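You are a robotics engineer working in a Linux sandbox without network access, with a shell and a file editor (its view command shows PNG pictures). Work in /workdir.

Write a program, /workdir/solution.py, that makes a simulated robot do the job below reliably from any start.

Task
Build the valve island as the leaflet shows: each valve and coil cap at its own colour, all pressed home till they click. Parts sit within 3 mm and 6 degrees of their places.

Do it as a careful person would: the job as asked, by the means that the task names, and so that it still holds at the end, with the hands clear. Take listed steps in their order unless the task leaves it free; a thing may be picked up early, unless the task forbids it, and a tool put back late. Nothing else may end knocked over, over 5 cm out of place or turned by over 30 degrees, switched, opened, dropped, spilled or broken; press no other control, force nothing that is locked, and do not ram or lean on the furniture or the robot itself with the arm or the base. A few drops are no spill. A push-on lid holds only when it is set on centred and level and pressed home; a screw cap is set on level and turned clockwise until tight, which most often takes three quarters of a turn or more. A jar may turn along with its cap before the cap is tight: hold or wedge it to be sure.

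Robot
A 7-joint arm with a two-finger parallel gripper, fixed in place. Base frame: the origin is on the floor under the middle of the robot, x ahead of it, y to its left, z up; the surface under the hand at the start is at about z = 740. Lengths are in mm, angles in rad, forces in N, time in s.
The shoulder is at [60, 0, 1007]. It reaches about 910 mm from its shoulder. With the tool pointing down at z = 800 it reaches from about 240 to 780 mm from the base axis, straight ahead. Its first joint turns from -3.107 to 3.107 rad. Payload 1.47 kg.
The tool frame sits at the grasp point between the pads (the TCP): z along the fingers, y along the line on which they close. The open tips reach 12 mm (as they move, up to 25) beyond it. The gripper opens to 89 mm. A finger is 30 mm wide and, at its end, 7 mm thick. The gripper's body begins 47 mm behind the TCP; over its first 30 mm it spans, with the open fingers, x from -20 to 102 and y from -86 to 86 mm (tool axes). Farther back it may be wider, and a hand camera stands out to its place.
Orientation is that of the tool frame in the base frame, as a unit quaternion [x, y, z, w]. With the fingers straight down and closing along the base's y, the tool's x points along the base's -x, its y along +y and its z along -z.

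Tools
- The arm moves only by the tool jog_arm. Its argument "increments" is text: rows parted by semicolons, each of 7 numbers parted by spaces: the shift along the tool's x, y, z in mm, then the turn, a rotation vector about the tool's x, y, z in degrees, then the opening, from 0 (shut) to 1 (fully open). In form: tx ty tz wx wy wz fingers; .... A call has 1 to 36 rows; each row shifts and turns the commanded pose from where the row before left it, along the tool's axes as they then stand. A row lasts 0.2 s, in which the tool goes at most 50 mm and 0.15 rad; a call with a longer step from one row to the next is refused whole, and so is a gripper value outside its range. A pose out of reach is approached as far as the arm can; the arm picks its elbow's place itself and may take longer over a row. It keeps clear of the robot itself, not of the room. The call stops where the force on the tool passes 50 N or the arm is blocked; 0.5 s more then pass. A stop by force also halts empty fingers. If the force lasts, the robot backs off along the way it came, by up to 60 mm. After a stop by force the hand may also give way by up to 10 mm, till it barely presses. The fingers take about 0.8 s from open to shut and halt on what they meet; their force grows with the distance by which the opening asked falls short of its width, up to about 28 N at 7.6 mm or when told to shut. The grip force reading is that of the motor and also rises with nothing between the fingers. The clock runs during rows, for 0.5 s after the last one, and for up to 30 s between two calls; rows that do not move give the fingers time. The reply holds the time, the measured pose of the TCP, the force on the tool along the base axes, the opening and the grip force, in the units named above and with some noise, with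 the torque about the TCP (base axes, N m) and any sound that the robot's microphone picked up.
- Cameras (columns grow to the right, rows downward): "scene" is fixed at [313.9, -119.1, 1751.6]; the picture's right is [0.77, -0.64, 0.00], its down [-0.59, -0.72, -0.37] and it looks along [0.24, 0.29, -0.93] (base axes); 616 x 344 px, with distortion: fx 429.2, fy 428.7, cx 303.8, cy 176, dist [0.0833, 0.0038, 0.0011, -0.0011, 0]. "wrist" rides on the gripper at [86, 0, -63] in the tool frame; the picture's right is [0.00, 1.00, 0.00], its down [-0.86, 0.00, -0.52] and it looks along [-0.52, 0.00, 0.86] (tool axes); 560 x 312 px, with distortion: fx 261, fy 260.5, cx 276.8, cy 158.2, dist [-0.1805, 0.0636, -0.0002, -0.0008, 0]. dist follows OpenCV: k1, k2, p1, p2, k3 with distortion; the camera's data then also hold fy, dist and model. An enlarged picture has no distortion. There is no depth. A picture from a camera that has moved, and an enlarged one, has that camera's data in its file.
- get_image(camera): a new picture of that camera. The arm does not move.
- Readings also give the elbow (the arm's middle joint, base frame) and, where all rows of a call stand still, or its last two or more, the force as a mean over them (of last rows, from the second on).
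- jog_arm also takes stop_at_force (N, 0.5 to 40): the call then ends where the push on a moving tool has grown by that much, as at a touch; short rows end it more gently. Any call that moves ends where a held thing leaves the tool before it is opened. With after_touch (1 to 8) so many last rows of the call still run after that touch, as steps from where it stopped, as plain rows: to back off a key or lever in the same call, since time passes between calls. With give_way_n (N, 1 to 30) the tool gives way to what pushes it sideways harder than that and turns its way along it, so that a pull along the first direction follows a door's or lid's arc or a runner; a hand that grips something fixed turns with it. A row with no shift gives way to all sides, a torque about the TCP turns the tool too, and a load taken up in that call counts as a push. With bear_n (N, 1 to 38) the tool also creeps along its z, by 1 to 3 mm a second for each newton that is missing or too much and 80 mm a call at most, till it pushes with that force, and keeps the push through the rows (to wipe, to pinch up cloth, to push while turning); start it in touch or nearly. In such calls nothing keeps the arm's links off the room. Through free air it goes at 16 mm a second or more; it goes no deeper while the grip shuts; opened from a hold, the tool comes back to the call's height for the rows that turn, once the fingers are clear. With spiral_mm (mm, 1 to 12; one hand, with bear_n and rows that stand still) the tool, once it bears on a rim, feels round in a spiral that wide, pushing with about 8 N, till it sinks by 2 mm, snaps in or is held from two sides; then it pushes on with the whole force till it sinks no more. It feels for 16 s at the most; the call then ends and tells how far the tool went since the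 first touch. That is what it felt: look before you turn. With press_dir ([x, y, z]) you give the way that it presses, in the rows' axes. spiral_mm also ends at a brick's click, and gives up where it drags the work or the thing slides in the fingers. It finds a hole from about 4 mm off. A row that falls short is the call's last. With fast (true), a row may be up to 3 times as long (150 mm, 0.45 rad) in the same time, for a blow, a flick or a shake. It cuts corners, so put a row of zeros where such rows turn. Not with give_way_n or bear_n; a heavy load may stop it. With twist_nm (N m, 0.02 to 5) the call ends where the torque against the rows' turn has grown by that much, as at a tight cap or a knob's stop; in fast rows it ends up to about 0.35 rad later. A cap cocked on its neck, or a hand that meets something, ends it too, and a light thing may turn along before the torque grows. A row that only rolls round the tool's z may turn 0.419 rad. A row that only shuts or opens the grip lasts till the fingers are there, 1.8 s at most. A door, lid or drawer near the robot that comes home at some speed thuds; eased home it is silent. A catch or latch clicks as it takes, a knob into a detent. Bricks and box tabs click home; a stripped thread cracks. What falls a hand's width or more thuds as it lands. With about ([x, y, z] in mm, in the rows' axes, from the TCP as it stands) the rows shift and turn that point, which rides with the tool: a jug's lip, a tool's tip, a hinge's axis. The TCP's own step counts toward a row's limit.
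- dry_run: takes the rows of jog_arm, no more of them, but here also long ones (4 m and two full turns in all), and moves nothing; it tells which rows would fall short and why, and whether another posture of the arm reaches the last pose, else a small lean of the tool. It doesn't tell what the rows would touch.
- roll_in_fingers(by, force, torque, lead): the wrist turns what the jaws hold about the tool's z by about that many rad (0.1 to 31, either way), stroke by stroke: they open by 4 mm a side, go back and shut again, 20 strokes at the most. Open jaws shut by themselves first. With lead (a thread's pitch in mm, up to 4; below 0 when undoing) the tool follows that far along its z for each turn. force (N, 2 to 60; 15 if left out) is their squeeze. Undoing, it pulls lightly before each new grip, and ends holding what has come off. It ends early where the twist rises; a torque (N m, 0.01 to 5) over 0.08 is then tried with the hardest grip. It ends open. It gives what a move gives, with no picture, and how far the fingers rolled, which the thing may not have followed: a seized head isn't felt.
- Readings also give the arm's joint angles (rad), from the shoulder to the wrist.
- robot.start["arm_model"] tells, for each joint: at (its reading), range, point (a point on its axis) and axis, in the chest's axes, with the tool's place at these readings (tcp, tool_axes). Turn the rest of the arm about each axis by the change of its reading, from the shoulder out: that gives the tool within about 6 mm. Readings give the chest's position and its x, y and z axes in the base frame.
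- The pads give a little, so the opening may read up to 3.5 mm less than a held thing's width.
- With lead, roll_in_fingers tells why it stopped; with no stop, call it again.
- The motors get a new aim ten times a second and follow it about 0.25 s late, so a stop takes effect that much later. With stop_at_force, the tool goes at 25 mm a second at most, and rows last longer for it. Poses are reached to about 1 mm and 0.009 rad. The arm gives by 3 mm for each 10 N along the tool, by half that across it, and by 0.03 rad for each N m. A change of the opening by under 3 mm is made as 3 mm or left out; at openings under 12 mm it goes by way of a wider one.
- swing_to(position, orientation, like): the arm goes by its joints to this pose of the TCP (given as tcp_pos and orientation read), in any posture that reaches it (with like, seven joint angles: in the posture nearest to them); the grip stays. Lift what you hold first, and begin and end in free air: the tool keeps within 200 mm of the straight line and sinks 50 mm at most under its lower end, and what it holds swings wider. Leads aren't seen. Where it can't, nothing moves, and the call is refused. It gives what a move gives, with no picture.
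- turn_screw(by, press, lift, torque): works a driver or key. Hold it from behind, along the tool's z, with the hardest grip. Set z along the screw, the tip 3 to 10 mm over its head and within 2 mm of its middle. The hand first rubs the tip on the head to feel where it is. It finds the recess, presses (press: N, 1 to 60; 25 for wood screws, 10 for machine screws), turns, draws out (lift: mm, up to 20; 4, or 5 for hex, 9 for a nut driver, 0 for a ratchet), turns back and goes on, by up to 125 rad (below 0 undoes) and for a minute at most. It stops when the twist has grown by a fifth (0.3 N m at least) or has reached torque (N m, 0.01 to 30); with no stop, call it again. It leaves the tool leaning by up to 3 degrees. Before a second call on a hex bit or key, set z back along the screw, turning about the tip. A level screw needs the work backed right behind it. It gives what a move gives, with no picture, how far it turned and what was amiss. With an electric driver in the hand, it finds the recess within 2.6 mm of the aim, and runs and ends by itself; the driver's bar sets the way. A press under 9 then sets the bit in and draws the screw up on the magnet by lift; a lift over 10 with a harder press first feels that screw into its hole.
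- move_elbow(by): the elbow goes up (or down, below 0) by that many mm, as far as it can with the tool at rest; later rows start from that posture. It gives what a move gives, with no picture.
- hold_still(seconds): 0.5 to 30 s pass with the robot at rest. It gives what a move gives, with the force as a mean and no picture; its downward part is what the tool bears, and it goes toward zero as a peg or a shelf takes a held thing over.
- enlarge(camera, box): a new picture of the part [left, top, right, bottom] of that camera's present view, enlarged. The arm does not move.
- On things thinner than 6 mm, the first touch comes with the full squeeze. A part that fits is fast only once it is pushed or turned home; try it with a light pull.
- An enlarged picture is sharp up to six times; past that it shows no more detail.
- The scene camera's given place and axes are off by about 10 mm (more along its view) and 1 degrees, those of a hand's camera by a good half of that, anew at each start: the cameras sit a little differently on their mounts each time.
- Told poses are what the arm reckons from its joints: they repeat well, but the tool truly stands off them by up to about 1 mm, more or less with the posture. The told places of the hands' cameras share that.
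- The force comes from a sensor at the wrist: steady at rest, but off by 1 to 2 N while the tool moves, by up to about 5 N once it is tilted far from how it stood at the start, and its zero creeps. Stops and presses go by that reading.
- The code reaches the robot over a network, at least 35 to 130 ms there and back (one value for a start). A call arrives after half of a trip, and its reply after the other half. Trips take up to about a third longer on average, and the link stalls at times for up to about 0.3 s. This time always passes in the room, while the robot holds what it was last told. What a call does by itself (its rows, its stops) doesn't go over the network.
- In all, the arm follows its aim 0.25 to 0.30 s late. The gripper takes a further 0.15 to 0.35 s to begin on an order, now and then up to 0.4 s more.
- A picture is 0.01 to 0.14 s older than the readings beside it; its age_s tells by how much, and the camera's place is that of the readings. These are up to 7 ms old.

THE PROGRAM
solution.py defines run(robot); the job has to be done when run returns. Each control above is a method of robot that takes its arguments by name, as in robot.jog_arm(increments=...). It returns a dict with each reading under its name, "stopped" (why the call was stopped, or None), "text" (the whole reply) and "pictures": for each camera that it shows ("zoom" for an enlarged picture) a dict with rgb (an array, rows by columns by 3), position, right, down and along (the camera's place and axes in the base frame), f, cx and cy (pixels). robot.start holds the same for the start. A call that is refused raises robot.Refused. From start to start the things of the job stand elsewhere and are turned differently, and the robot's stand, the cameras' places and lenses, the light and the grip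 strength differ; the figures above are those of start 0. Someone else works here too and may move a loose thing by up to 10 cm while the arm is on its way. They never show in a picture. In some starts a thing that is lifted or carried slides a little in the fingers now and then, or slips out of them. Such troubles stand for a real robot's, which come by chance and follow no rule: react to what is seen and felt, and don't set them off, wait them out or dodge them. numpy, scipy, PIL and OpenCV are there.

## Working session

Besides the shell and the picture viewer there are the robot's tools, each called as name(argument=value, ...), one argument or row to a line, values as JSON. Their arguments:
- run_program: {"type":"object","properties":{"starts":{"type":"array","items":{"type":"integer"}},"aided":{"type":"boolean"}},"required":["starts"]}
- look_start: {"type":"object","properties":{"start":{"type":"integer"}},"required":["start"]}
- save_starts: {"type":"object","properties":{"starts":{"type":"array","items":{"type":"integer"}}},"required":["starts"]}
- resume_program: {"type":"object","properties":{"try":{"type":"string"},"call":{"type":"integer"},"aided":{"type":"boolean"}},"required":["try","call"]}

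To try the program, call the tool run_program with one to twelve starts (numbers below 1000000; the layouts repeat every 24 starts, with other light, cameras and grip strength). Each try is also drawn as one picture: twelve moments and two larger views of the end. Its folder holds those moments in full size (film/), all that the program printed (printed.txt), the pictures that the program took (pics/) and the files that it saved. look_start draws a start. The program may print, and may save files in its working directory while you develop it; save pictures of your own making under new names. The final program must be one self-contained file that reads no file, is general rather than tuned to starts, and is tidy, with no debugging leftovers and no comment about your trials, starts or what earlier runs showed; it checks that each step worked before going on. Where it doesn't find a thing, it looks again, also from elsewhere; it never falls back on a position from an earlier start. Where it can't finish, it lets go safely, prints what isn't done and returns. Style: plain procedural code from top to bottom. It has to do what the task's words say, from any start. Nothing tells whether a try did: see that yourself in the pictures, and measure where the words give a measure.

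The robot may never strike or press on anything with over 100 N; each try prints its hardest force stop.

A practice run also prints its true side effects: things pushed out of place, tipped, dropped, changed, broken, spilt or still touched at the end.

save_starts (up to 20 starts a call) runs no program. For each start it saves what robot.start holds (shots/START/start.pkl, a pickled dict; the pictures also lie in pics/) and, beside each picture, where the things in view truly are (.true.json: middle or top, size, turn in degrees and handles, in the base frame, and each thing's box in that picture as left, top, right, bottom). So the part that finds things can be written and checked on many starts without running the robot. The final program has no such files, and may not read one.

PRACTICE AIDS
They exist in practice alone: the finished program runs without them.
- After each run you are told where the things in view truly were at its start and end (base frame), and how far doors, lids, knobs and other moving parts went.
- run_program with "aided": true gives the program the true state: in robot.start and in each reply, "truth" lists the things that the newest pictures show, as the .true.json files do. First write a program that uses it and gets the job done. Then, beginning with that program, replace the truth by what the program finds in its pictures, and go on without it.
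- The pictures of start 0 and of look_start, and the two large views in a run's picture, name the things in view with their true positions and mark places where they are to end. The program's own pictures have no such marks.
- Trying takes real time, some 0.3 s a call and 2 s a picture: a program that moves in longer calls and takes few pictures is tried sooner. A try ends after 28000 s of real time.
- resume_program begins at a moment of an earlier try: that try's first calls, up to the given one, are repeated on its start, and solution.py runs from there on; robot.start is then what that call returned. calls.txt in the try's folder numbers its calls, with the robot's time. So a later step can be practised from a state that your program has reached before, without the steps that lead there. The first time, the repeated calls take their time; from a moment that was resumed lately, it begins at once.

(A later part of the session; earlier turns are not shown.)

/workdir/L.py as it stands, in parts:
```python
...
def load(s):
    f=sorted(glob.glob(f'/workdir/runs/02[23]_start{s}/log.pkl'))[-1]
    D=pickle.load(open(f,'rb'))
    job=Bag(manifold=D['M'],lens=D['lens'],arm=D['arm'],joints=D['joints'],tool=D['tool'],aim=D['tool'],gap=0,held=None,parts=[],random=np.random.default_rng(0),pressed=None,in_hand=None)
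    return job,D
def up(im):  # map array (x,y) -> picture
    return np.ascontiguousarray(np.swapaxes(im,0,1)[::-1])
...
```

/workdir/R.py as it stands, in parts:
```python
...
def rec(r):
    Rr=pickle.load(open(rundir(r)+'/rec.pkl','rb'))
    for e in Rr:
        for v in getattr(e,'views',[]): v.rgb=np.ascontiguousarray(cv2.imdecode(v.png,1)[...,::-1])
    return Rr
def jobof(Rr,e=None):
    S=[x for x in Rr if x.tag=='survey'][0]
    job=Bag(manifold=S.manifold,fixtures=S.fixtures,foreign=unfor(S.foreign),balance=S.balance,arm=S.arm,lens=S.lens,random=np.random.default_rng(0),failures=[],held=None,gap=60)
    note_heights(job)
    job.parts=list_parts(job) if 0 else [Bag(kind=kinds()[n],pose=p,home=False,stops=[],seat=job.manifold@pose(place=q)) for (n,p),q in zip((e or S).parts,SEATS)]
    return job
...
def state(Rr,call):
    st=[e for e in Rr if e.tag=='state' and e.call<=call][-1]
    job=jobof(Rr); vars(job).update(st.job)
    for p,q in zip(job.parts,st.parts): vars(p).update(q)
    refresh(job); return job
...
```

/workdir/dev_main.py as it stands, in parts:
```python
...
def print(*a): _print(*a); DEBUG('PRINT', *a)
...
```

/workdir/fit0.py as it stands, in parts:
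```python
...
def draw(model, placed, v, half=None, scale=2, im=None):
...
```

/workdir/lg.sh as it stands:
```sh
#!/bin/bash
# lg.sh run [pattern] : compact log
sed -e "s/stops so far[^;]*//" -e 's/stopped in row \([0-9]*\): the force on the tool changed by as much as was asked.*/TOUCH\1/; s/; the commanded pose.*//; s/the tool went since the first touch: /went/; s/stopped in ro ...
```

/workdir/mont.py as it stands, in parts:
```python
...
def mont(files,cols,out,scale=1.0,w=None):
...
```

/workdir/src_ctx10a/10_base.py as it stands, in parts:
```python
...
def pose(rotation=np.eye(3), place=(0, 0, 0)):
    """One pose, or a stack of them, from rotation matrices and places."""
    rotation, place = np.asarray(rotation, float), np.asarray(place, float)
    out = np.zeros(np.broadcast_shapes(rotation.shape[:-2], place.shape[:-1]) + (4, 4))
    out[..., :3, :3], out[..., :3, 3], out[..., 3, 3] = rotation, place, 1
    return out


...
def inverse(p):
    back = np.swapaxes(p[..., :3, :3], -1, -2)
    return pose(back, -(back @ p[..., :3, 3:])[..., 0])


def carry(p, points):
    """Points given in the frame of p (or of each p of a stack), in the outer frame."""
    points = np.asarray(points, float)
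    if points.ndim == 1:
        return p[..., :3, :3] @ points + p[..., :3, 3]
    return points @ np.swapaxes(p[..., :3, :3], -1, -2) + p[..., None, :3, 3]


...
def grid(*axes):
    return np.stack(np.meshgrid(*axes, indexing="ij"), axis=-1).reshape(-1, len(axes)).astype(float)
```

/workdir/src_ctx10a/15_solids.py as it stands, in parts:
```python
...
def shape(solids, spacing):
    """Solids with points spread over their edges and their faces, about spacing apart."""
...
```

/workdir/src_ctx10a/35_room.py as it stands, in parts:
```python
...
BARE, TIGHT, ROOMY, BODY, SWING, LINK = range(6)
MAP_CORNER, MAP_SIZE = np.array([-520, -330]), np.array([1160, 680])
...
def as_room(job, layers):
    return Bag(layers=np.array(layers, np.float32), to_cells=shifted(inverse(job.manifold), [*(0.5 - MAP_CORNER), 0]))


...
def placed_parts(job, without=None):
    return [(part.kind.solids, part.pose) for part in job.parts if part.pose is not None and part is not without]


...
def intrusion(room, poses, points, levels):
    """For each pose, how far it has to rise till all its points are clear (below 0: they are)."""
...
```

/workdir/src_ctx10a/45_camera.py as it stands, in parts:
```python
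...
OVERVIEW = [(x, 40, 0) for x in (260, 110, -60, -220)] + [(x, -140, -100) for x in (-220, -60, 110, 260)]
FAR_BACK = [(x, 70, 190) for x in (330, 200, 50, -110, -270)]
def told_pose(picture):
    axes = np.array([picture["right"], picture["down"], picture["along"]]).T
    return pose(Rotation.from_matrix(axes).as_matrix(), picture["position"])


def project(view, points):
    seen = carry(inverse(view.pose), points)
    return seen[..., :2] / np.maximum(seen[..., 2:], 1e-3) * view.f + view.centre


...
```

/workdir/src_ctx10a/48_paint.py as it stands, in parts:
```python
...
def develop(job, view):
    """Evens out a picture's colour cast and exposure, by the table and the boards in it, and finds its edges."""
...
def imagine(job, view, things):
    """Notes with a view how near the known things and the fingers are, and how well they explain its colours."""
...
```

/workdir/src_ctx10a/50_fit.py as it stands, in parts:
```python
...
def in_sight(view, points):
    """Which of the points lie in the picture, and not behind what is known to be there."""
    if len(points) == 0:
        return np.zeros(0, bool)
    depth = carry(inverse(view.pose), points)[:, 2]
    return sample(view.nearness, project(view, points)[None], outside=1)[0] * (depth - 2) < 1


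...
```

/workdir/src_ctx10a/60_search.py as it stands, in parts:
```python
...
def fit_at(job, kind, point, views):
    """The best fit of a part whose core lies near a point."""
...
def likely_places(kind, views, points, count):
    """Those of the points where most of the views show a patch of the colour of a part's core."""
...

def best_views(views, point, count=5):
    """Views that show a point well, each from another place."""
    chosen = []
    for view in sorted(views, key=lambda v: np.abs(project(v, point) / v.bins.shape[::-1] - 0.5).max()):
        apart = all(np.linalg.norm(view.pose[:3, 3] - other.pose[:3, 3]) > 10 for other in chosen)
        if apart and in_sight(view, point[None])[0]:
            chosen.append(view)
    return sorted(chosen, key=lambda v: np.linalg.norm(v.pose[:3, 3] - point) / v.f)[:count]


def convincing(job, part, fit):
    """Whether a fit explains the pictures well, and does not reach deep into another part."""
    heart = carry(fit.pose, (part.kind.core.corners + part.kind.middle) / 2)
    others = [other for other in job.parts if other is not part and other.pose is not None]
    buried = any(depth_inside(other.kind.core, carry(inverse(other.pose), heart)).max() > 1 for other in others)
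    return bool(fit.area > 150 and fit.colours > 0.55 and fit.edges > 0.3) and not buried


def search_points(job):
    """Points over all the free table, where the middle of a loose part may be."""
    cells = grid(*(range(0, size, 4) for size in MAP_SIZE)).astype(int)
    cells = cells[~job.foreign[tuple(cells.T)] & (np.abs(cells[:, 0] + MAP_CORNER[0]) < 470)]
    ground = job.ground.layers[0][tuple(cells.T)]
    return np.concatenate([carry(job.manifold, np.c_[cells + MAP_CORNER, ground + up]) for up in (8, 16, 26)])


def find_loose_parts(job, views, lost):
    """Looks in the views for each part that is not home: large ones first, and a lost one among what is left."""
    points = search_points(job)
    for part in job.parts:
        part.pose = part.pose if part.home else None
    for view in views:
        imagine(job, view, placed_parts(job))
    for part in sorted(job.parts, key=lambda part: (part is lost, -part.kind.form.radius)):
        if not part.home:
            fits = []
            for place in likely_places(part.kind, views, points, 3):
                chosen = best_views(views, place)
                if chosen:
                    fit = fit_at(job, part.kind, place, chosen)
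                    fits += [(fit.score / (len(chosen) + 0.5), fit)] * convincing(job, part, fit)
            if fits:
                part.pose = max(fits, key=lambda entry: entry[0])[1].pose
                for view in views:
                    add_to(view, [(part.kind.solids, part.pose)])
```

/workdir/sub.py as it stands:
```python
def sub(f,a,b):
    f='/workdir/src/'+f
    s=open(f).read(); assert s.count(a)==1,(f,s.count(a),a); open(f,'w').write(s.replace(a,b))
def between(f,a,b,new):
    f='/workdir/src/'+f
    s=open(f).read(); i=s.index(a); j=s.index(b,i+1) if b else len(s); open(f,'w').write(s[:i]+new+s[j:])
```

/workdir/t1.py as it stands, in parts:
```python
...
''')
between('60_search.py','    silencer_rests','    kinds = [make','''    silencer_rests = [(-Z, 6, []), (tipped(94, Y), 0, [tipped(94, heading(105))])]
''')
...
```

```bash
cd /workdir && cat survey_test.py R.py L.py | head -90; cat src/55_table.py; grep -n "def quarters" -A16 src/45_camera.py; grep -n "def photograph" -A16 src/45_camera.py; ls runs/059_start265/pics | grep png | awk -F_ '$1>=370 && $1<=450' | tr '\n' ' '; sed -n 370,418p runs/059_start265/calls.txt | awk '{printf "%s:%s ",$1,substr($4,1,2)}'
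```

```text
from L import *
import L; L.DEBUG=lambda *a:B.append(round(float(a[1]),2))
K=make_kinds()
for s in map(int,sys.argv[1:]):
    job,D=load(s); t0=time.time(); B=[]
    V=D['tiles']; job.balance=colour_balance(job,V)
    for v in V: develop(job,v)
    map_table(job,V)
    job.parts=[Bag(kind=K[n],pose=None) for n in ORDER]
    find_missing(job,V,search_points(job))
    out=[]; ims=[]; line=f'{s}: {B}'
    for p in job.parts:
        k=p.kind; n=k.name
        if p.pose is None: line+=f' {n} MISSING;'; continue
        f=p.fit; r=versus(k,p.pose,D['truth']); c=carry(p.pose,k.middle)
        if r.e>4 or abs(r.dt)>(25 if 'cap' in n else 12) or abs(r.dy)>12: line+=f' [{n} e{r.e:.0f} tilt {r.tilt:.0f}/{r.t["tilt"]} dy{r.dy:.0f} c{f.colours:.2f} e{f.edges:.2f}]'
        out.append(Bag(name=n,pose=f.pose,colours=f.colours,edges=f.edges,score=f.score,truth=r.t,e=r.e,dt=r.dt,dy=r.dy))
        ims+=[draw(k.form,f.pose,v,80,scale=160/(2.2*k.form.radius*v.f/np.linalg.norm(v.pose[:3,3]-c))) for v in (f.views*2)[:2]]
    print(line,f'{time.time()-t0:.0f}s',flush=True)
    mont(ims,10,f'v/s{s}.png')
    pickle.dump(dict(parts=out,fixtures=job.fixtures,foreign=job.foreign,balance=job.balance,ground=job.ground,standing=job.standing),open(f'fits/{s}.pkl','wb'))
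from L import *
import os
_K=[]
def kinds():
    if not _K: _K.append(make_kinds())
    return _K[0]
def rundir(r): return sorted(glob.glob(f'/workdir/runs/{int(r):03d}_start*'))[0] if '_' not in str(r) else f'/workdir/runs/{r}'
def rec(r):
    Rr=pickle.load(open(rundir(r)+'/rec.pkl','rb'))
    for e in Rr:
        for v in getattr(e,'views',[]): v.rgb=np.ascontiguousarray(cv2.imdecode(v.png,1)[...,::-1])
    return Rr
def jobof(Rr,e=None):
    S=[x for x in Rr if x.tag=='survey'][0]
    job=Bag(manifold=S.manifold,fixtures=S.fixtures,foreign=unfor(S.foreign),balance=S.balance,arm=S.arm,lens=S.lens,random=np.random.default_rng(0),failures=[],held=None,gap=60)
    note_heights(job)
    job.parts=list_parts(job) if 0 else [Bag(kind=kinds()[n],pose=p,home=False,stops=[],seat=job.manifold@pose(place=q)) for (n,p),q in zip((e or S).parts,SEATS)]
    return job
SEATS=[(x,0,0) for x in STATIONS.values()]+[(x,10,28) for x in STATIONS.values()]+[(x,10,55) for x in STATIONS.values()]+[(108,17,0),(108,-17,0),(-112,0,0)]
def ready(job,e):
    part=job.parts[e.index]
    for v in e.views: imagine(job,develop(job,v),placed_parts(job,without=part))
    return part
def show(Rr,calls,out='v/a.png',cols=4,scale=1.0,lines=True):
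    ims=[]
    for e in Rr:
        if e.call in calls and hasattr(e,'views'):
            job=jobof(Rr,e); part=ready(job,e)
            for v in e.views:
                im=draw(part.kind.form,e.pose,v,scale=1.4) if lines else cv2.resize((255*(v.rgb[:,:,::-1]/255.)**.75).astype(np.uint8),None,fx=1.4,fy=1.4)
                w=im.shape[1]; h=im.shape[0]; im=np.ascontiguousarray(im[:,(w-int(h*1.15))//2:(w+int(h*1.15))//2]); cv2.putText(im,f'{e.call} {e.tag}',(4,16),0,.55,(255,255,255)); ims.append(im)
    mont(ims,cols,out,scale)
def state(Rr,call):
    st=[e for e in Rr if e.tag=='state' and e.call<=call][-1]
    job=jobof(Rr); vars(job).update(st.job)
    for p,q in zip(job.parts,st.parts): vars(p).update(q)
    refresh(job); return job
if __name__=='__main__':
    show(rec(sys.argv[1]),[int(c) for c in sys.argv[2:] if c!='n'],lines='n' not in sys.argv)
import glob,pickle,time,sys
from mont import mont
def DEBUG(*a): print(*a)
for f in sorted(glob.glob('/workdir/src/[0-9]*.py')): exec(compile(open(f).read(),f,'exec'))
def draw_solids(im,view,placed,solids,col=(255,0,255),s=1):
    for b in solids:
        h=cv2.convexHull((((project(view,carry(placed,b.corners))+.5)*s-.5)*16).astype(np.int32))
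        cv2.polylines(im,[h],True,col,1,cv2.LINE_AA,4)
    return im
def load(s):
    f=sorted(glob.glob(f'/workdir/runs/02[23]_start{s}/log.pkl'))[-1]
    D=pickle.load(open(f,'rb'))
    job=Bag(manifold=D['M'],lens=D['lens'],arm=D['arm'],joints=D['joints'],tool=D['tool'],aim=D['tool'],gap=0,held=None,parts=[],random=np.random.default_rng(0),pressed=None,in_hand=None)
    return job,D
def up(im):  # map array (x,y) -> picture
    return np.ascontiguousarray(np.swapaxes(im,0,1)[::-1])
def paint0(view, near, solids, placed):
    to_part = inverse(placed) @ view.pose
    h,w=near.shape
    u,v=np.meshgrid(np.arange(w),np.arange(h)); rays=np.stack([(u-view.centre[0])/view.f,(v-view.centre[1])/view.f,np.ones_like(u)]).reshape(3,-1).astype(np.float32)
    for b in solids:
        hgt=b.planes[:,:3]@to_part[:3,3]+b.planes[:,3]
        s=(-(b.planes[:,:3]@to_part[:3,:3])/hgt[:,None]).astype(np.float32)@rays
        e=s[hgt>0].min(0); l=s[hgt<0].max(0,initial=0)
        np.maximum(near,(e*(e>l)).reshape(h,w),out=near)
def prep0(v):
    v.edges=edge_field(v); v.nearness=np.zeros(v.rgb.shape[:2],np.float32)
    if hasattr(v,'tool'):
        g=round(v.gap/4)*4; paint0(v,v.nearness,hand_shape(g,g).fingers,v.tool)
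    return v


# ---------------------------------------------------------------- the table, the boards and all that is foreign

def floor_plans(job, views, materials, height, cell):
    """For each view, a map of where it shows these materials at this height over the table (nan: not in sight)."""
    cells = grid(*(np.arange(0, size, cell) for size in MAP_SIZE), [height - MANIFOLD_HEIGHT]) + [*MAP_CORNER, 0]
    points = carry(job.manifold, cells)
    wanted = np.isin(likelihoods()[:FOREIGN].argmax(0), [MATERIALS.index(material) for material in materials])
    for view in views:
        layer = np.where(view.materials == MATERIALS.index("hand"), np.nan, wanted.take(view.bins)).astype(np.float32)
        yield sample(layer, project(view, points).reshape(*-(-MAP_SIZE // cell), 2), outside=np.nan)


def mean_of(plans):
    plans = np.array(list(plans))
    return (np.nansum(plans, axis=0) / np.maximum(np.isfinite(plans).sum(0), 1)).astype(np.float32)


def colour_balance(job, views):
    """The gains that give the table in front of the manifold its usual colour."""
    points = carry(job.manifold, grid(range(-120, 121, 10), range(-200, -60, 10), [-MANIFOLD_HEIGHT]))
    colours = np.concatenate([sample(view.rgb, project(view, points)[None])[0] for view in views]).astype(float)
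    colours = colours[colours.min(1) > 45]
    return np.array(TABLE_COLOUR) / (np.median(colours / colours[:, 1:2], axis=0) * np.median(colours[:, 1]))


def find_boards(job, views):
    """The boards' solids and poses: dark plates with table around them and white rails or pins on them."""
    cell, found = 3, []
    table, plate, white = (mean_of(floor_plans(job, views, materials, height, cell))
                           for materials, height in ((["table"], 0), (["board"], 9), (["white", "steel", "alloy"], 18)))

    def matched(layer, bodies, angle):
        marks = [footprint(carry(pose(turn(Z, angle)), body) / cell + 55, (111, 111)) for body in bodies]
        return cv2.filter2D(layer, -1, np.mean([mark / mark.sum() for mark in marks], axis=0).astype(np.float32))

    boards, angles = board_solids(), np.arange(0, 360, 3)
    beside = [grid((side * 79, side * 100), (-122, 122), [0]) for side in (-1, 1)]
    scores = np.zeros((len(boards), len(angles), *table.shape), np.float32)
    for k, angle in enumerate(angles):
        scores[:, k] = [matched(white, [body.corners for body in solids[1:]], angle) for solids in boards]
        scores[:, k] += matched(0.5 * (plate - table), [boards[0][0].corners], angle) + matched(table, beside, angle)
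    while scores.max() > 1.1:
        board, k, *place = np.unravel_index(scores.argmax(), scores.shape)
        rough = job.manifold @ pose(turn(Z, angles[k]), (*np.array(place) * cell + MAP_CORNER, -MANIFOLD_HEIGHT))
        level = np.diag([1, 1, 1e7, 1e11, 1e11, 1])
        found.append((boards[board], fit_edges(shape(boards[board], 4), rough, views, (6, 5, 4, 3, 3, 2), level)))
        scores[board] = scores[..., np.linalg.norm(np.indices(table.shape).T - place, axis=2).T * cell < 140] = 0
    return found


def foreign_ground(job, views):
    """The map's cells under large things that are not of this kit, such as a wall or the leaflet.

    A cell that no picture shows counts like the nearest one that does.
    """
    seen, bare = np.zeros((2, *MAP_SIZE), bool)
    for plan in floor_plans(job, views, ["table"], 0, 1):
        seen, bare = seen | np.isfinite(plan), bare | (plan > 0.9)
    unseen = ndimage.maximum_filter(~seen, 15)
    nearest = ndimage.distance_transform_edt(unseen, return_distances=False, return_indices=True)
    covered = ndimage.binary_fill_holes(ndimage.median_filter(~bare, 5))[tuple(nearest)]
    own = ndimage.maximum_filter(height_map(job, job.fixtures) > -MANIFOLD_HEIGHT, 9)
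    return ndimage.grey_opening(ndimage.grey_closing(covered & ~own, 9), 65)


def foreign_heights(foreign):
    """The room to leave over foreign things, from the table up.

    A leaflet at the back leans away on its stand, a wall runs all along the table, and other kit lies on boards.
    """
    y = np.arange(MAP_SIZE[1])
    from_front = y - np.maximum.accumulate(np.where(foreign, -SKY, y), axis=1)
    pieces = ndimage.label(foreign)[0]
    boards = np.minimum(150, 15 + 3.5 * ndimage.distance_transform_edt(foreign))
    return foreign * np.where(np.isin(pieces, pieces[:, -1]), 10 + 2 * from_front, boards)


def note_heights(job):
    """Notes all that stands, and the ground for parts: its plates are drawn in a little, as a part may lean on them."""
    heights = height_map(job, job.fixtures)
    job.ground = as_room(job, [ndimage.maximum_filter(ndimage.minimum_filter(heights, 25), 19)])
    foreign = foreign_heights(ndimage.maximum_filter(job.foreign, 5)) - MANIFOLD_HEIGHT
    job.standing = np.maximum(heights, foreign.astype(np.float32))


def map_table(job, views):
    """Finds the boards and what is foreign, and notes their heights."""
    job.fixtures, job.foreign = [(manifold_solids(), job.manifold)], np.zeros(MAP_SIZE, bool)
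    for view in views:
        imagine(job, view, [])
    job.fixtures += find_boards(job, views)
    job.foreign = foreign_ground(job, views)
    note_heights(job)
174:def quarters(job):
175-    corners = grid((0, 0.46), (0, 0.46))
176-    return [photograph(job, np.r_[corner, corner + 0.54] * job.lens.size[[0, 1, 0, 1]]) for corner in corners]
177-
178-
179-def first_look(job):
180-    """Pictures of the whole work place, from the free space over the manifold; they also calibrate the camera."""
181-    x, y = np.indices(MAP_SIZE) + MAP_CORNER[:, None, None]
182-    unknown = np.select([x < -355, (x > 420) | (y > 165)], [SKY, 260], 45)
183-    job.room = make_room(job, unknown.astype(np.float32))
184-    front = bearing_of(-job.manifold[:3, 1])
185-    middle, close_ups, tiles = job.manifold[:3, 3], [], []
186-    for eye, down in (((0, 50, 230), 0), ((-120, -10, 210), 80), ((0, -150, 250), 0), ((120, -10, 210), -80)):
187-        if look_from(job, carry(job.manifold, eye), middle, front + down + np.array([0, 25, -25])):
188-            close_ups.append(photograph_of(job, middle, 90))
189-    for _ in visit(job, OVERVIEW, 0):
190-        close_ups.append(photograph_of(job, middle, 100))
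31:def photograph(job, box):
32-    """An enlarged picture, free of distortion, of a part of the wrist camera's view."""
33-    picture = listen(job, job.robot.enlarge(camera="wrist", box=[int(round(b)) for b in box]))["pictures"]["zoom"]
34-    told = told_pose(picture)
35-    return Bag(rgb=picture["rgb"], f=picture["f"], centre=np.array([picture["cx"], picture["cy"]]), told=told,
36-               pose=told @ job.lens.error, tool=job.tool, gap=job.gap)
37-
38-
39:def photograph_of(job, point, radius):
40-    lens = job.lens
41-    seen = carry(inverse(job.tool @ lens.mount @ lens.error), point)
42-    centre = cv2.projectPoints(seen[None], np.zeros(3), np.zeros(3), lens.matrix, lens.distortion)[0].ravel()
43-    half = lens.size * np.clip(radius / seen[2] * lens.matrix[0, 0] / lens.size[1], 1 / 12, 1 / 2)
44-    centre = np.clip(centre, half, lens.size - half)
45-    return photograph(job, [*(centre - half), *(centre + half)])
46-
47-
48-def poses_to_look(job, eye, point, downs):
49-    """Tool poses that put the camera at eye, aimed at point, with the picture's down toward these headings."""
50-    along = point - eye
51-    camera = pose(frame_along(along, np.cross(heading(downs), along)), eye)
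52-    return camera @ inverse(job.lens.mount @ job.lens.error)
53-
54-
55-def look_from(job, eye, point, downs):
371_zoom.png 373_zoom.png 375_zoom.png 377_zoom.png 379_zoom.png 385_zoom.png 393_zoom.png 400_zoom.png 402_zoom.png 405_zoom.png 410_zoom.png 414_zoom.png 416_zoom.png 418_zoom.png 421_zoom.png 422_zoom.png 423_zoom.png 424_zoom.png 426_zoom.png 427_zoom.png 428_zoom.png 429_zoom.png 431_zoom.png 432_zoom.png 433_zoom.png 434_zoom.png 436_zoom.png 437_zoom.png 438_zoom.png 439_zoom.png 441_zoom.png 442_zoom.png 443_zoom.png 444_zoom.png 446_zoom.png 447_zoom.png 448_zoom.png 449_zoom.png 370:en 371:sw 372:en 373:sw 374:en 375:jo 376:sw 377:en 378:en 379:en 380:en 381:sw 382:en 383:en 384:en 385:en 386:sw 387:en 388:en 389:en 390:en 391:sw 392:en 393:en 394:en 395:en 396:sw 397:en 398:en 399:en 400:en 401:sw 402:en 403:en 404:en 405:en 406:sw 407:en 408:en 409:en 410:en 411:sw 412:en 413:en 414:en 415:en 416:sw 417:en 418:sw 
```

```bash
cd /workdir && cat > t97.py <<'E'
import pickle,numpy as np,glob,sys,re
n=0
for f in sorted(glob.glob('runs/0[45]*/rec.pkl')):
    try: R=pickle.load(open(f,'rb'))
    except Exception as e: continue
    last=None
    for e in R:
        if e.tag=='survey':
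            M=np.linalg.inv(e.manifold)
            if last is not None:
                n+=1; out=[]
                for name,p in e.parts:
                    olds=[q for m,q in last.parts if m==name and q is not None]
                    if name==getattr(last,'name',''): continue
                    if p is None: out.append((name,'None')); continue
                    if not olds: continue
                    d=min(np.linalg.norm(p[:3,3]-q[:3,3]) for q in olds)
                    if d>45: out.append((name,(M@olds[0])[:2,3].round().tolist(),(M@p)[:2,3].round().tolist()))
                if out: print(f[5:17],e.call,'lost',getattr(last,'name',''),out)
        if hasattr(e,'parts') and e.tag!='state': last=e
print(n)
E
python3 t97.py; cat runs/059_start265/pics/421_zoom.json; sed -n 1,30p src/45_camera.py
```

```text
042_start213 466 lost yellow valve [('elbow', [-145.0, -6.0], [-85.0, 114.0])]
042_start231 489 lost red cap [('silencer', [208.0, 298.0], [303.0, 40.0])]
052_start247 1361 lost  [('coil', [-65.0, 9.0], [66.0, -105.0])]
052_start247 1439 lost coil [('yellow cap', [65.0, -124.0], [-76.0, -163.0])]
052_start247 1465 lost  [('coil', [-65.0, 9.0], [-77.0, -180.0])]
052_start247 1536 lost coil [('yellow cap', [-76.0, -163.0], [40.0, -123.0])]
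052_start247 1620 lost coil [('yellow cap', [40.0, -123.0], [-42.0, -198.0])]
054_start253 523 lost  [('coil', 'None')]
054_start253 564 lost  [('coil', 'None')]
054_start253 589 lost  [('coil', [-66.0, 10.0], [149.0, 38.0])]
054_start256 391 lost yellow valve [('elbow', [97.0, 62.0], [-164.0, -119.0])]
059_start265 415 lost coil [('elbow', [10.0, -139.0], [210.0, 307.0])]
36
{"position": [493.3, -473.9, 1135.6], "right": [-0.7086, -0.7056, 0.0011], "down": [-0.7056, 0.7086, 0.0], "along": [-0.0007, -0.0008, -1.0], "f": 425.6, "cx": 515.8, "cy": 292.0, "age_s": 0.087}

# ---------------------------------------------------------------- the wrist camera

# A station of the camera: x and y in the manifold's frame, and how far toward the back it is aimed.
OVERVIEW = [(x, 40, 0) for x in (260, 110, -60, -220)] + [(x, -140, -100) for x in (-220, -60, 110, 260)]
FAR_BACK = [(x, 70, 190) for x in (330, 200, 50, -110, -270)]


def told_pose(picture):
    axes = np.array([picture["right"], picture["down"], picture["along"]]).T
    return pose(Rotation.from_matrix(axes).as_matrix(), picture["position"])


def project(view, points):
    seen = carry(inverse(view.pose), points)
    return seen[..., :2] / np.maximum(seen[..., 2:], 1e-3) * view.f + view.centre


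def on_level(view, pixels, level):
    """Where the rays through these pixels meet a height."""
    rays = np.c_[(pixels - view.centre) / view.f, np.ones(len(pixels))] @ view.pose[:3, :3].T
    return view.pose[:3, 3] + rays * ((level - view.pose[2, 3]) / rays[:, 2:])


def sample(image, pixels, outside=0):
    """The image at these pixels (rows of columns of x, y), interpolated."""
    return cv2.remap(image, np.asarray(pixels, np.float32), None, cv2.INTER_LINEAR, borderValue=(outside,) * 4)
```

```bash
cd /workdir && cat > t98.py <<'E'
from R import *
import json,L
Rr=rec('059_start265'); job=state(Rr,374)
d='runs/059_start265/pics/'
V=[]
for f in sorted(glob.glob(d+'*_zoom.png')):
    n=int(os.path.basename(f).split('_')[0])
    if 421<=n<=460:
        J=json.load(open(f[:-3]+'json')); told=told_pose(J)
        V.append(develop(job,Bag(rgb=np.ascontiguousarray(cv2.imread(f)[...,::-1]),f=J['f'],centre=np.array([J['cx'],J['cy']]),told=told,pose=told@job.lens.error,tool=told@inverse(job.lens.mount),gap=88.8)))
print(len(V))
S=[e for e in Rr if e.tag=='survey'][1]
for p,(n,q) in zip(job.parts,S.parts): p.pose=q
part=job.parts[-1]; bad=part.pose; part.pose=None
for v in V: imagine(job,v,placed_parts(job))
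M=inverse(job.manifold); ims=[]
for place in likely_places(part.kind,V,search_points(job),6)+[carry(job.manifold,[12,-134,-22])]:
    ch=best_views(V,place); fit=fit_at(job,part.kind,place,ch)
    print(carry(M,place).round(),len(ch),round(fit.score/(len(ch)+.5)),round(fit.area),round(fit.colours,2),round(fit.edges,2),convincing(job,part,fit))
    ims+=[draw(part.kind.form,fit.pose,v,120,scale=2) for v in (ch*2)[:2]]
mont(ims,6,'v/a.png')
E
python3 t98.py
```

```text
32
[   0. -154.  -24.] 5 2646 5160 0.91 0.54 True
[208. 314.  -6.] 1 2699 2818 1.0 0.38 True
[  12. -134.  -22.] 5 2150 5034 0.88 0.39 True
```

View /workdir/v/a.png

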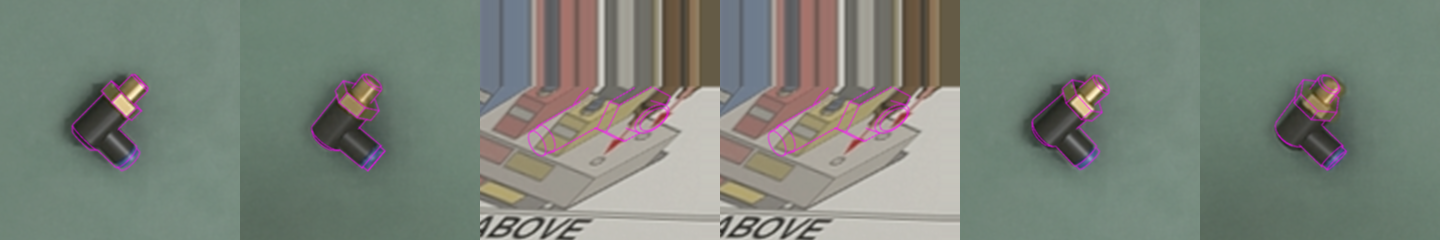

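```bash
cd /workdir && grep -n "best_views" src/*.py && python3 - <<'E'
from sub import *
between('60_search.py','def best_views','def convincing','''def best_views(job, views, point, count=5):
    """Views that show a point well, with nothing tall in the way, each from another place."""
    room, chosen = as_room(job, [job.standing]), []
    for view in sorted(views, key=lambda v: np.abs(project(v, point) / v.bins.shape[::-1] - 0.5).max()):
        apart = all(np.linalg.norm(view.pose[:3, 3] - other.pose[:3, 3]) > 10 for other in chosen)
        clear = intrusion(room, pose()[None], np.linspace(point, view.pose[:3, 3], 40)[8:], BARE)[0] < 0
        if apart and clear and in_sight(view, point[None])[0]:
            chosen.append(view)
    return sorted(chosen, key=lambda v: np.linalg.norm(v.pose[:3, 3] - point) / v.f)[:count]


''')
sub('60_search.py','best_views(views, place)','best_views(job, views, place)')
E
sed -i 's/ch=best_views(V,place); fit/ch=best_views(job,V,place)\n    if not ch: print(carry(M,place).round(),"hidden"); continue\n    fit/' t98.py; python3 t98.py
cat > t99.py <<'E'
# share of free table cells that no overview / far-back station can see
from R import *
ims=[]
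for r in sorted(glob.glob('runs/05[79]_*'))+sorted(glob.glob('runs/054_*')):
    Rr=pickle.load(open(r+'/rec.pkl','rb')); job=jobof(Rr); room=as_room(job,[job.standing])
    cells=grid(*(range(0,s,8) for s in MAP_SIZE)).astype(int)
    P=carry(job.manifold,np.c_[cells+MAP_CORNER,np.full(len(cells),-20)])
    cnt=np.zeros((2,len(P)))
    for j,st in enumerate((OVERVIEW,FAR_BACK)):
        for x,y,_ in st:
            eye=carry(job.manifold,[x,y,350])
            pts=np.linspace(P,eye,40)[8:].reshape(-1,3)
            cnt[j]+=intrusion(room,pose(place=pts),np.zeros((1,3)),BARE).reshape(32,-1).max(0)<0
    sh=(145,85); fo=job.foreign[tuple(cells.T)].reshape(sh)
    im=np.zeros((*sh,3),np.uint8); im[...,1]=np.minimum(cnt[0],5).reshape(sh)*50; im[(cnt.sum(0)==0).reshape(sh)]=(0,0,255); im[((cnt[0]==0)&(cnt[1]>0)).reshape(sh)]=(0,255,255); im[fo]=(128,128,128)
    ims.append(cv2.resize(up(im),None,fx=2,fy=2,interpolation=0))
mont(ims,5,'v/b.png')
E
python3 t99.py
```

```text
src/60_search.py:160:def best_views(views, point, count=5):
src/60_search.py:197:                chosen = best_views(views, place)
32
[   0. -154.  -24.] 5 2646 5160 0.91 0.54 True
[208. 314.  -6.] hidden
[  12. -134.  -22.] 5 2453 5128 0.9 0.47 True
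```

View /workdir/v/b.png

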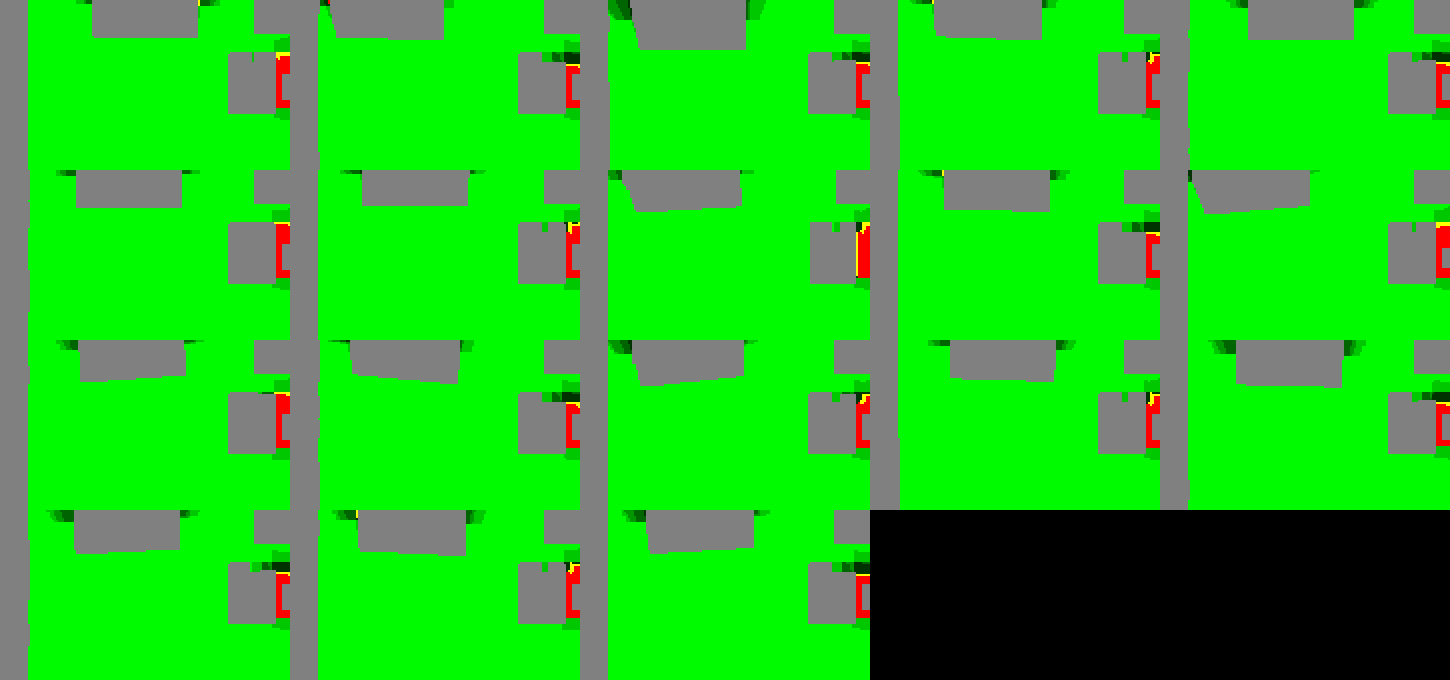

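```bash
cd /workdir && ./lg.sh 054_start253 | grep -v "push:" | awk '{n=substr($1,2)+0} n>=395 && n<=625' | cut -c1-150; python3 - <<'E'
import pickle,numpy as np,glob
R=pickle.load(open('/workdir/runs/054_start253/rec.pkl','rb'))
for e in R:
    if e.tag=='survey':
        M=np.linalg.inv(e.manifold)
        print(e.call,[(n,None if p is None else (M@p)[:3,3].round().astype(int).tolist()) for n,p in e.parts[4:8]])
E
```

```text
[398] grip: gap 24.1 for 24.0 slack [ 0.1 -0. -0.9 0. 0. -0. ] F[-0.1, 0.0, -0.6]
[402] glance: coil n1 c0.94 e0.52 near 0.34 far 0.52 moved [-0.9 0.2 -0.7 0.1 -0.5 0.2] FAR
[404] lowered: [-0.2 0.3 26.4] F[0.1, 0.1, -0.2] gap 24.1 TOUCH9
[406] [-0.5, -0.1, 0.1] went[-1.7, 1.1, -26.4] ; SANK
[406] felt: [-0. -1.2 0.2] F[-0.5, -0.1, 0.1] gap 24.1 went[-1.7, 1.1, -26.4] ; SANK
[407] lowered: [-0.1 0.4 0.1] F[-1.6, 0.5, 2.6] gap 24.1 
[411] pressed: [-0.4 -0. -0. ] F[-1.1, 0.9, 11.0] gap 24.1 
[421] inspect: coil n3 c0.86 e0.60 
[421] misfit: 0.9 -0.5 1.2 -0.5 False
[427] inspect: coil n3 c0.88 e0.60 
[427] misfit: 205.7 -51.2 1.4 155.2 False
[427] move: coil cost 1.6 axis [1. 0. 0.] lean 1/0 w24.0 open 32.0 way 0 at [224. 49. -23.]
[431] glance: coil n1 c0.89 e0.49 near 0.49 far 0.62 moved [-0.4 0.5 -0.2 0.2 0.1 0.1]
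[435] grip: gap 24.1 for 24.0 slack [-0.5 0. -0.2 -0. -0.3 0. ] F[0.0, -0.1, 0.2]
[440] glance: coil n1 c0.94 e0.53 near 0.53 far 0.58 moved [-0.2 0.2 -0.2 0.1 0. 0.1]
[442] lowered: [-0. -0.4 26.6] F[0.0, 0.0, -0.6] gap 24.1 TOUCH8
[444] [-0.4, -0.3, 0.4] went[-0.7, -0.7, -26.0] ; SANK
[444] felt: [0.9 0.1 0.5] F[-0.4, -0.3, 0.4] gap 24.1 went[-0.7, -0.7, -26.0] ; SANK
[445] lowered: [-0.4 0.1 0.5] F[-1.0, 0.3, 3.3] gap 24.1 
[447] pressed: [-0.3 0.1 0.5] F[-1.8, 1.1, 12.0] gap 24.1 
[457] inspect: coil n3 c0.82 e0.65 
[457] misfit: 0.2 0.1 1.4 -0.7 False
[498] survey: missing ['coil']
[523] survey: missing ['coil']
[523] PRINT: coil: it is nowhere to be seen
[564] survey: missing ['coil']
[589] survey: missing []
[595] inspect: coil n3 c0.96 e0.58 
[595] misfit: 87.7 -54.8 20.2 147.6 False
[595] move: coil cost 2.5 axis [ 1. 0. -0.] lean 20/0 w24.0 open 38.0 way 0 at [152. 41. -26.]
[601] glance: coil n1 c0.94 e0.41 near 0.41 far 0.57 moved [-0.4 0.4 -0.1 0.1 0.1 -0. ]
[605] grip: gap 24.1 for 24.0 slack [-0.6 0. -0.4 0. 0. 0. ] F[-0.1, 0.4, 0.0]
[606] refused: [-0.7 0.9 0. 1. -0.4 1.3 -2.4] [-0.7 0.6 -0. 1.2 0. 1.3 0.1]
[616] glance: coil n1 c0.94 e0.53 near 0.53 far 0.51 moved [-0.4 0.5 -0.3 0.2 0.1 0.1]
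[618] lowered: [ 0.3 -0.2 0.7] F[-0.2, -0.2, 0.3] gap 24.1 TOUCH20
[623] pressed: [ 1. -0.2 0.4] F[-0.7, 0.4, 12.6] gap 24.1 
66 [('coil', [352, 99, -32]), ('coil', [200, 103, -23]), ('coil', [224, 48, -24]), ('coil', None)]
498 [('coil', [-66, 10, 28]), ('coil', [-23, 10, 28]), ('coil', [22, 10, 28]), ('coil', None)]
523 [('coil', [-66, 10, 28]), ('coil', [-23, 10, 28]), ('coil', [22, 10, 28]), ('coil', None)]
564 [('coil', [-66, 10, 28]), ('coil', [-23, 10, 28]), ('coil', [22, 10, 28]), ('coil', None)]
589 [('coil', [-66, 10, 28]), ('coil', [-23, 10, 28]), ('coil', [22, 10, 28]), ('coil', [149, 38, -3])]
963 [('coil', [-66, 10, 28]), ('coil', [-23, 10, 28]), ('coil', [22, 10, 28]), ('coil', [66, 10, 28])]
```

```bash
cd /workdir && cat > t98.py <<'E'
from R import *
import json,L
def survey_views(run,job,lo,hi):
    """views of the enlarge calls numbered lo..hi"""
    calls=[l.split() for l in open(f'runs/{run}/calls.txt')]
    en=[int(c[0]) for c in calls if c and c[-1]=='enlarge']
    files=sorted(glob.glob(f'runs/{run}/pics/*_zoom.png'),key=lambda f:int(os.path.basename(f).split('_')[0]))
    V=[]
    for n,f in zip(en,files):
        if lo<=n<=hi:
            J=json.load(open(f[:-3]+'json')); told=told_pose(J)
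            if J['f']<600: V.append(develop(job,Bag(rgb=np.ascontiguousarray(cv2.imread(f)[...,::-1]),f=J['f'],centre=np.array([J['cx'],J['cy']]),told=told,pose=told@job.lens.error,tool=told@inverse(job.lens.mount),gap=88.8)))
    return V
if __name__=='__main__':
    run,lo,hi,idx=sys.argv[1],*map(int,sys.argv[2:5]); true=list(map(float,sys.argv[5:8]))
    Rr=rec(run); job=state(Rr,max(lo,[e.call for e in Rr if e.tag=='state'][0]))
    V=survey_views(run,job,lo,hi); print(len(V))
    S=[e for e in Rr if e.tag=='survey' and e.call==hi][0]
    for p,(n,q) in zip(job.parts,S.parts): p.pose=q
    part=job.parts[idx]; part.pose=None
    for v in V: imagine(job,v,placed_parts(job))
    M=inverse(job.manifold); ims=[]
    for place in likely_places(part.kind,V,search_points(job),6)+[carry(job.manifold,true)]:
        ch=best_views(job,V,place)
        if not ch: print(carry(M,place).round(),"hidden"); continue
        fit=fit_at(job,part.kind,place,ch)
        print(carry(M,place).round(),len(ch),round(fit.score/(len(ch)+.5)),round(fit.area),round(fit.colours,2),round(fit.edges,2),convincing(job,part,fit))
        ims+=[draw(part.kind.form,fit.pose,v,120,scale=2) for v in (ch*3)[:3]]
    mont(ims,6,'v/a.png')
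E
python3 t98.py 054_start253 458 498 7 149 38 -12; cat src/48_paint.py
```

```text
32
[144.  42. -16.] 4 3409 6636 0.93 0.33 True
[149.  38. -12.] 4 3520 6573 0.94 0.35 True


# ---------------------------------------------------------------- colours, and what a picture should show

# Each material shows in three tones, from shaded to lit. A tone is red, green and blue (on a scale where the
# table is TABLE_COLOUR), then the spread of its lightness and of its tint, in bins.
TABLE_COLOUR, BOARD_COLOUR = (80, 100, 93), (70, 67, 73)
TONES = {
    "table": ((52, 64, 58, 2.3, 1.5), (74, 93, 85, 1.2, 0.8), (80, 100, 93, 1.0, 0.6)),
    "board": ((34, 32, 32, 2.7, 2.7), (54, 51, 54, 1.5, 1.0), (70, 67, 73, 1.0, 0.7)),
    "alloy": ((59, 58, 53, 2.0, 5.0), (132, 125, 119, 1.6, 1.0), (232, 235, 251, 1.8, 1.6)),
    "white": ((55, 52, 49, 2.4, 1.8), (107, 104, 102, 1.7, 0.7), (185, 182, 182, 1.0, 0.7)),
    "label": ((53, 54, 49, 2.4, 1.8), (64, 63, 52, 2.1, 6.0), (90, 89, 88, 2.6, 1.2)),
    "steel": ((87, 86, 74, 2.0, 6.0), (144, 142, 136, 1.3, 1.0), (148, 150, 156, 3.5, 1.3)),
    "brass": ((60, 54, 32, 1.8, 4.1), (110, 93, 58, 1.6, 1.1), (160, 150, 122, 2.2, 2.5)),
    "bronze": ((58, 47, 28, 2.1, 2.3), (87, 67, 42, 1.5, 1.0), (112, 84, 52, 1.0, 0.6)),
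    "black": ((13, 13, 11, 2.1, 3.4), (38, 39, 37, 1.2, 1.9), (61, 61, 63, 1.5, 0.9)),
    "hole": ((3, 2, 2, 1.1, 2.4), (7, 8, 6, 1.8, 2.8), (16, 16, 15, 3.9, 2.0)),
    "navy": ((22, 28, 54, 2.4, 1.7), (46, 47, 64, 2.4, 4.2), (40, 48, 90, 1.8, 1.5)),
    "green": ((22, 52, 28, 2.2, 1.1), (62, 105, 74, 3.0, 1.6), (44, 98, 59, 1.2, 0.8)),
    "blue": ((19, 29, 52, 2.2, 2.3), (40, 65, 125, 1.3, 0.7), (61, 83, 142, 1.7, 1.3)),
    "red": ((70, 22, 18, 2.1, 2.5), (137, 42, 36, 1.2, 0.9), (141, 61, 60, 1.6, 1.7)),
    "yellow": ((72, 62, 21, 2.0, 1.9), (158, 134, 40, 1.3, 0.6), (183, 159, 72, 1.6, 1.3)),
    "hand": ((23, 24, 22, 1.7, 1.7), (32, 33, 32, 1.3, 1.3), (75, 84, 80, 2.4, 2.8))}
MATERIALS = list(TONES)
FOREIGN = len(MATERIALS)
BINS = (24, 40, 40)


def tint(colours):
    """Red and blue against green; it hardly changes with the shade."""
    log = np.log(np.asarray(colours, np.float32) + 8)
    return log[..., ::2] - log[..., 1:2]


def colour_coordinates(colours):
    tints = np.arcsinh(tint(colours) / 0.15) * 6.3 + 20
    return np.log(np.mean(colours, axis=-1) / 8 + 1) * 6.6, tints[..., 0], tints[..., 1]


@cache
def likelihoods():
    """The log of the chance of each bin of colours, for each material and then for foreign things of any colour."""
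    bins, tables = grid(*map(range, BINS)) + 0.5, np.zeros((len(TONES), np.prod(BINS)))
    for table, tones in zip(tables, TONES.values()):
        for *colour, light, hue in tones:
            bell = np.exp(-0.5 * (((bins - colour_coordinates(colour)) / [light, hue, hue]) ** 2).sum(1))
            table += bell / bell.sum() / len(tones)
    tables = np.r_[tables, 0.3 * tables.max(0, keepdims=True)]
    return np.log(tables + 0.03 * (tables.mean(0) + 1 / len(bins))).astype(np.float32)


def develop(job, view):
    """Evens out a picture's colour cast and exposure, by the table and the boards in it, and finds its edges."""
    colours = cv2.GaussianBlur(view.rgb.astype(np.float32), (0, 0), 0.7) * job.balance.astype(np.float32)
    few, ratios = colours[::4, ::4].reshape(-1, 3), [np.ones(50)]
    for colour in (TABLE_COLOUR, BOARD_COLOUR):
        ratios.append(colour[1] / few[np.linalg.norm(tint(few) - tint(colour), axis=1) < 0.04, 1])
    colours *= np.median(np.concatenate(ratios))
    smooth = cv2.GaussianBlur(colours / 100, (0, 0), 0.7)
    gx, gy = cv2.Sobel(smooth, -1, 1, 0, scale=1 / 8), cv2.Sobel(smooth, -1, 0, 1, scale=1 / 8)
    view.edges = np.dstack([(gx * gx - gy * gy).mean(2), (2 * gx * gy).mean(2)])
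    coordinates = [v.astype(int) for v in colour_coordinates(colours)]
    view.bins = np.ravel_multi_index(coordinates, BINS, "clip").astype(np.int32)
    return view


def window_of(view, points):
    pixels = project(view, points)
    (left, top), (right, bottom) = np.clip([pixels.min(0), pixels.max(0) + 2], 0, view.bins.shape[::-1]).astype(int)
    return np.s_[top:bottom, left:right]


def paint(view, solids, placed, nearness, materials):
    """Draws solids into two layers over a view: one holds 1 / depth, the other the material's index."""
    to_own = inverse(placed) @ view.pose
    for body in solids:
        rows, columns = window = window_of(view, carry(placed, body.corners))
        heights = body.planes[:, :3] @ to_own[:3, 3] + body.planes[:, 3]
        if nearness[window].size and heights.max() > 0:
            a, b, c = (-body.planes[:, :3] @ to_own[:3, :3] / heights[:, None]).T[..., None, None].astype(np.float32)
            x = ((np.r_[columns] - view.centre[0]) / view.f).astype(np.float32)
            y = ((np.r_[rows] - view.centre[1]) / view.f).astype(np.float32)
            crossings = a * x + (b * y[:, None] + c)
            enter, leave = crossings[heights > 0].min(0), crossings[heights < 0].max(0, initial=0)
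            hit = (enter > leave) & (enter > nearness[window])
            nearness[window][hit], materials[window][hit] = enter[hit], MATERIALS.index(body.material)


def imagine(job, view, things):
    """Notes with a view how near the known things and the fingers are, and how well they explain its colours."""
    lens = np.array([[view.f, 0, view.centre[0]], [0, view.f, view.centre[1]], [0, 0, 1]])
    table = inverse(view.pose) @ job.manifold @ pose(place=(*MAP_CORNER, -MANIFOLD_HEIGHT))
    own = cv2.warpPerspective(np.uint8(~job.foreign), lens @ table[:3, [1, 0, 3]], view.bins.shape[::-1])
    view.materials = np.where(own, MATERIALS.index("table"), FOREIGN).astype(np.uint8)
    view.nearness = np.zeros(view.bins.shape, np.float32)
    view.nearness[[0, -1]] = view.nearness[:, [0, -1]] = 1
    gap = round(view.gap)
    add_to(view, [(hand_shape(gap, gap).fingers, view.tool), *job.fixtures, *things])


def add_to(view, things):
    for solids, placed in things:
        paint(view, solids, placed, view.nearness, view.materials)
    view.explained = likelihoods()[view.materials, view.bins]


def gain(view, material, where):
    """How much better than the imagined scene a material explains some pixels (indices into the flat picture)."""
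    table = likelihoods()
    return np.clip(table.take(material * table.shape[1] + view.bins.take(where)) - view.explained.take(where), -2, 3)
```

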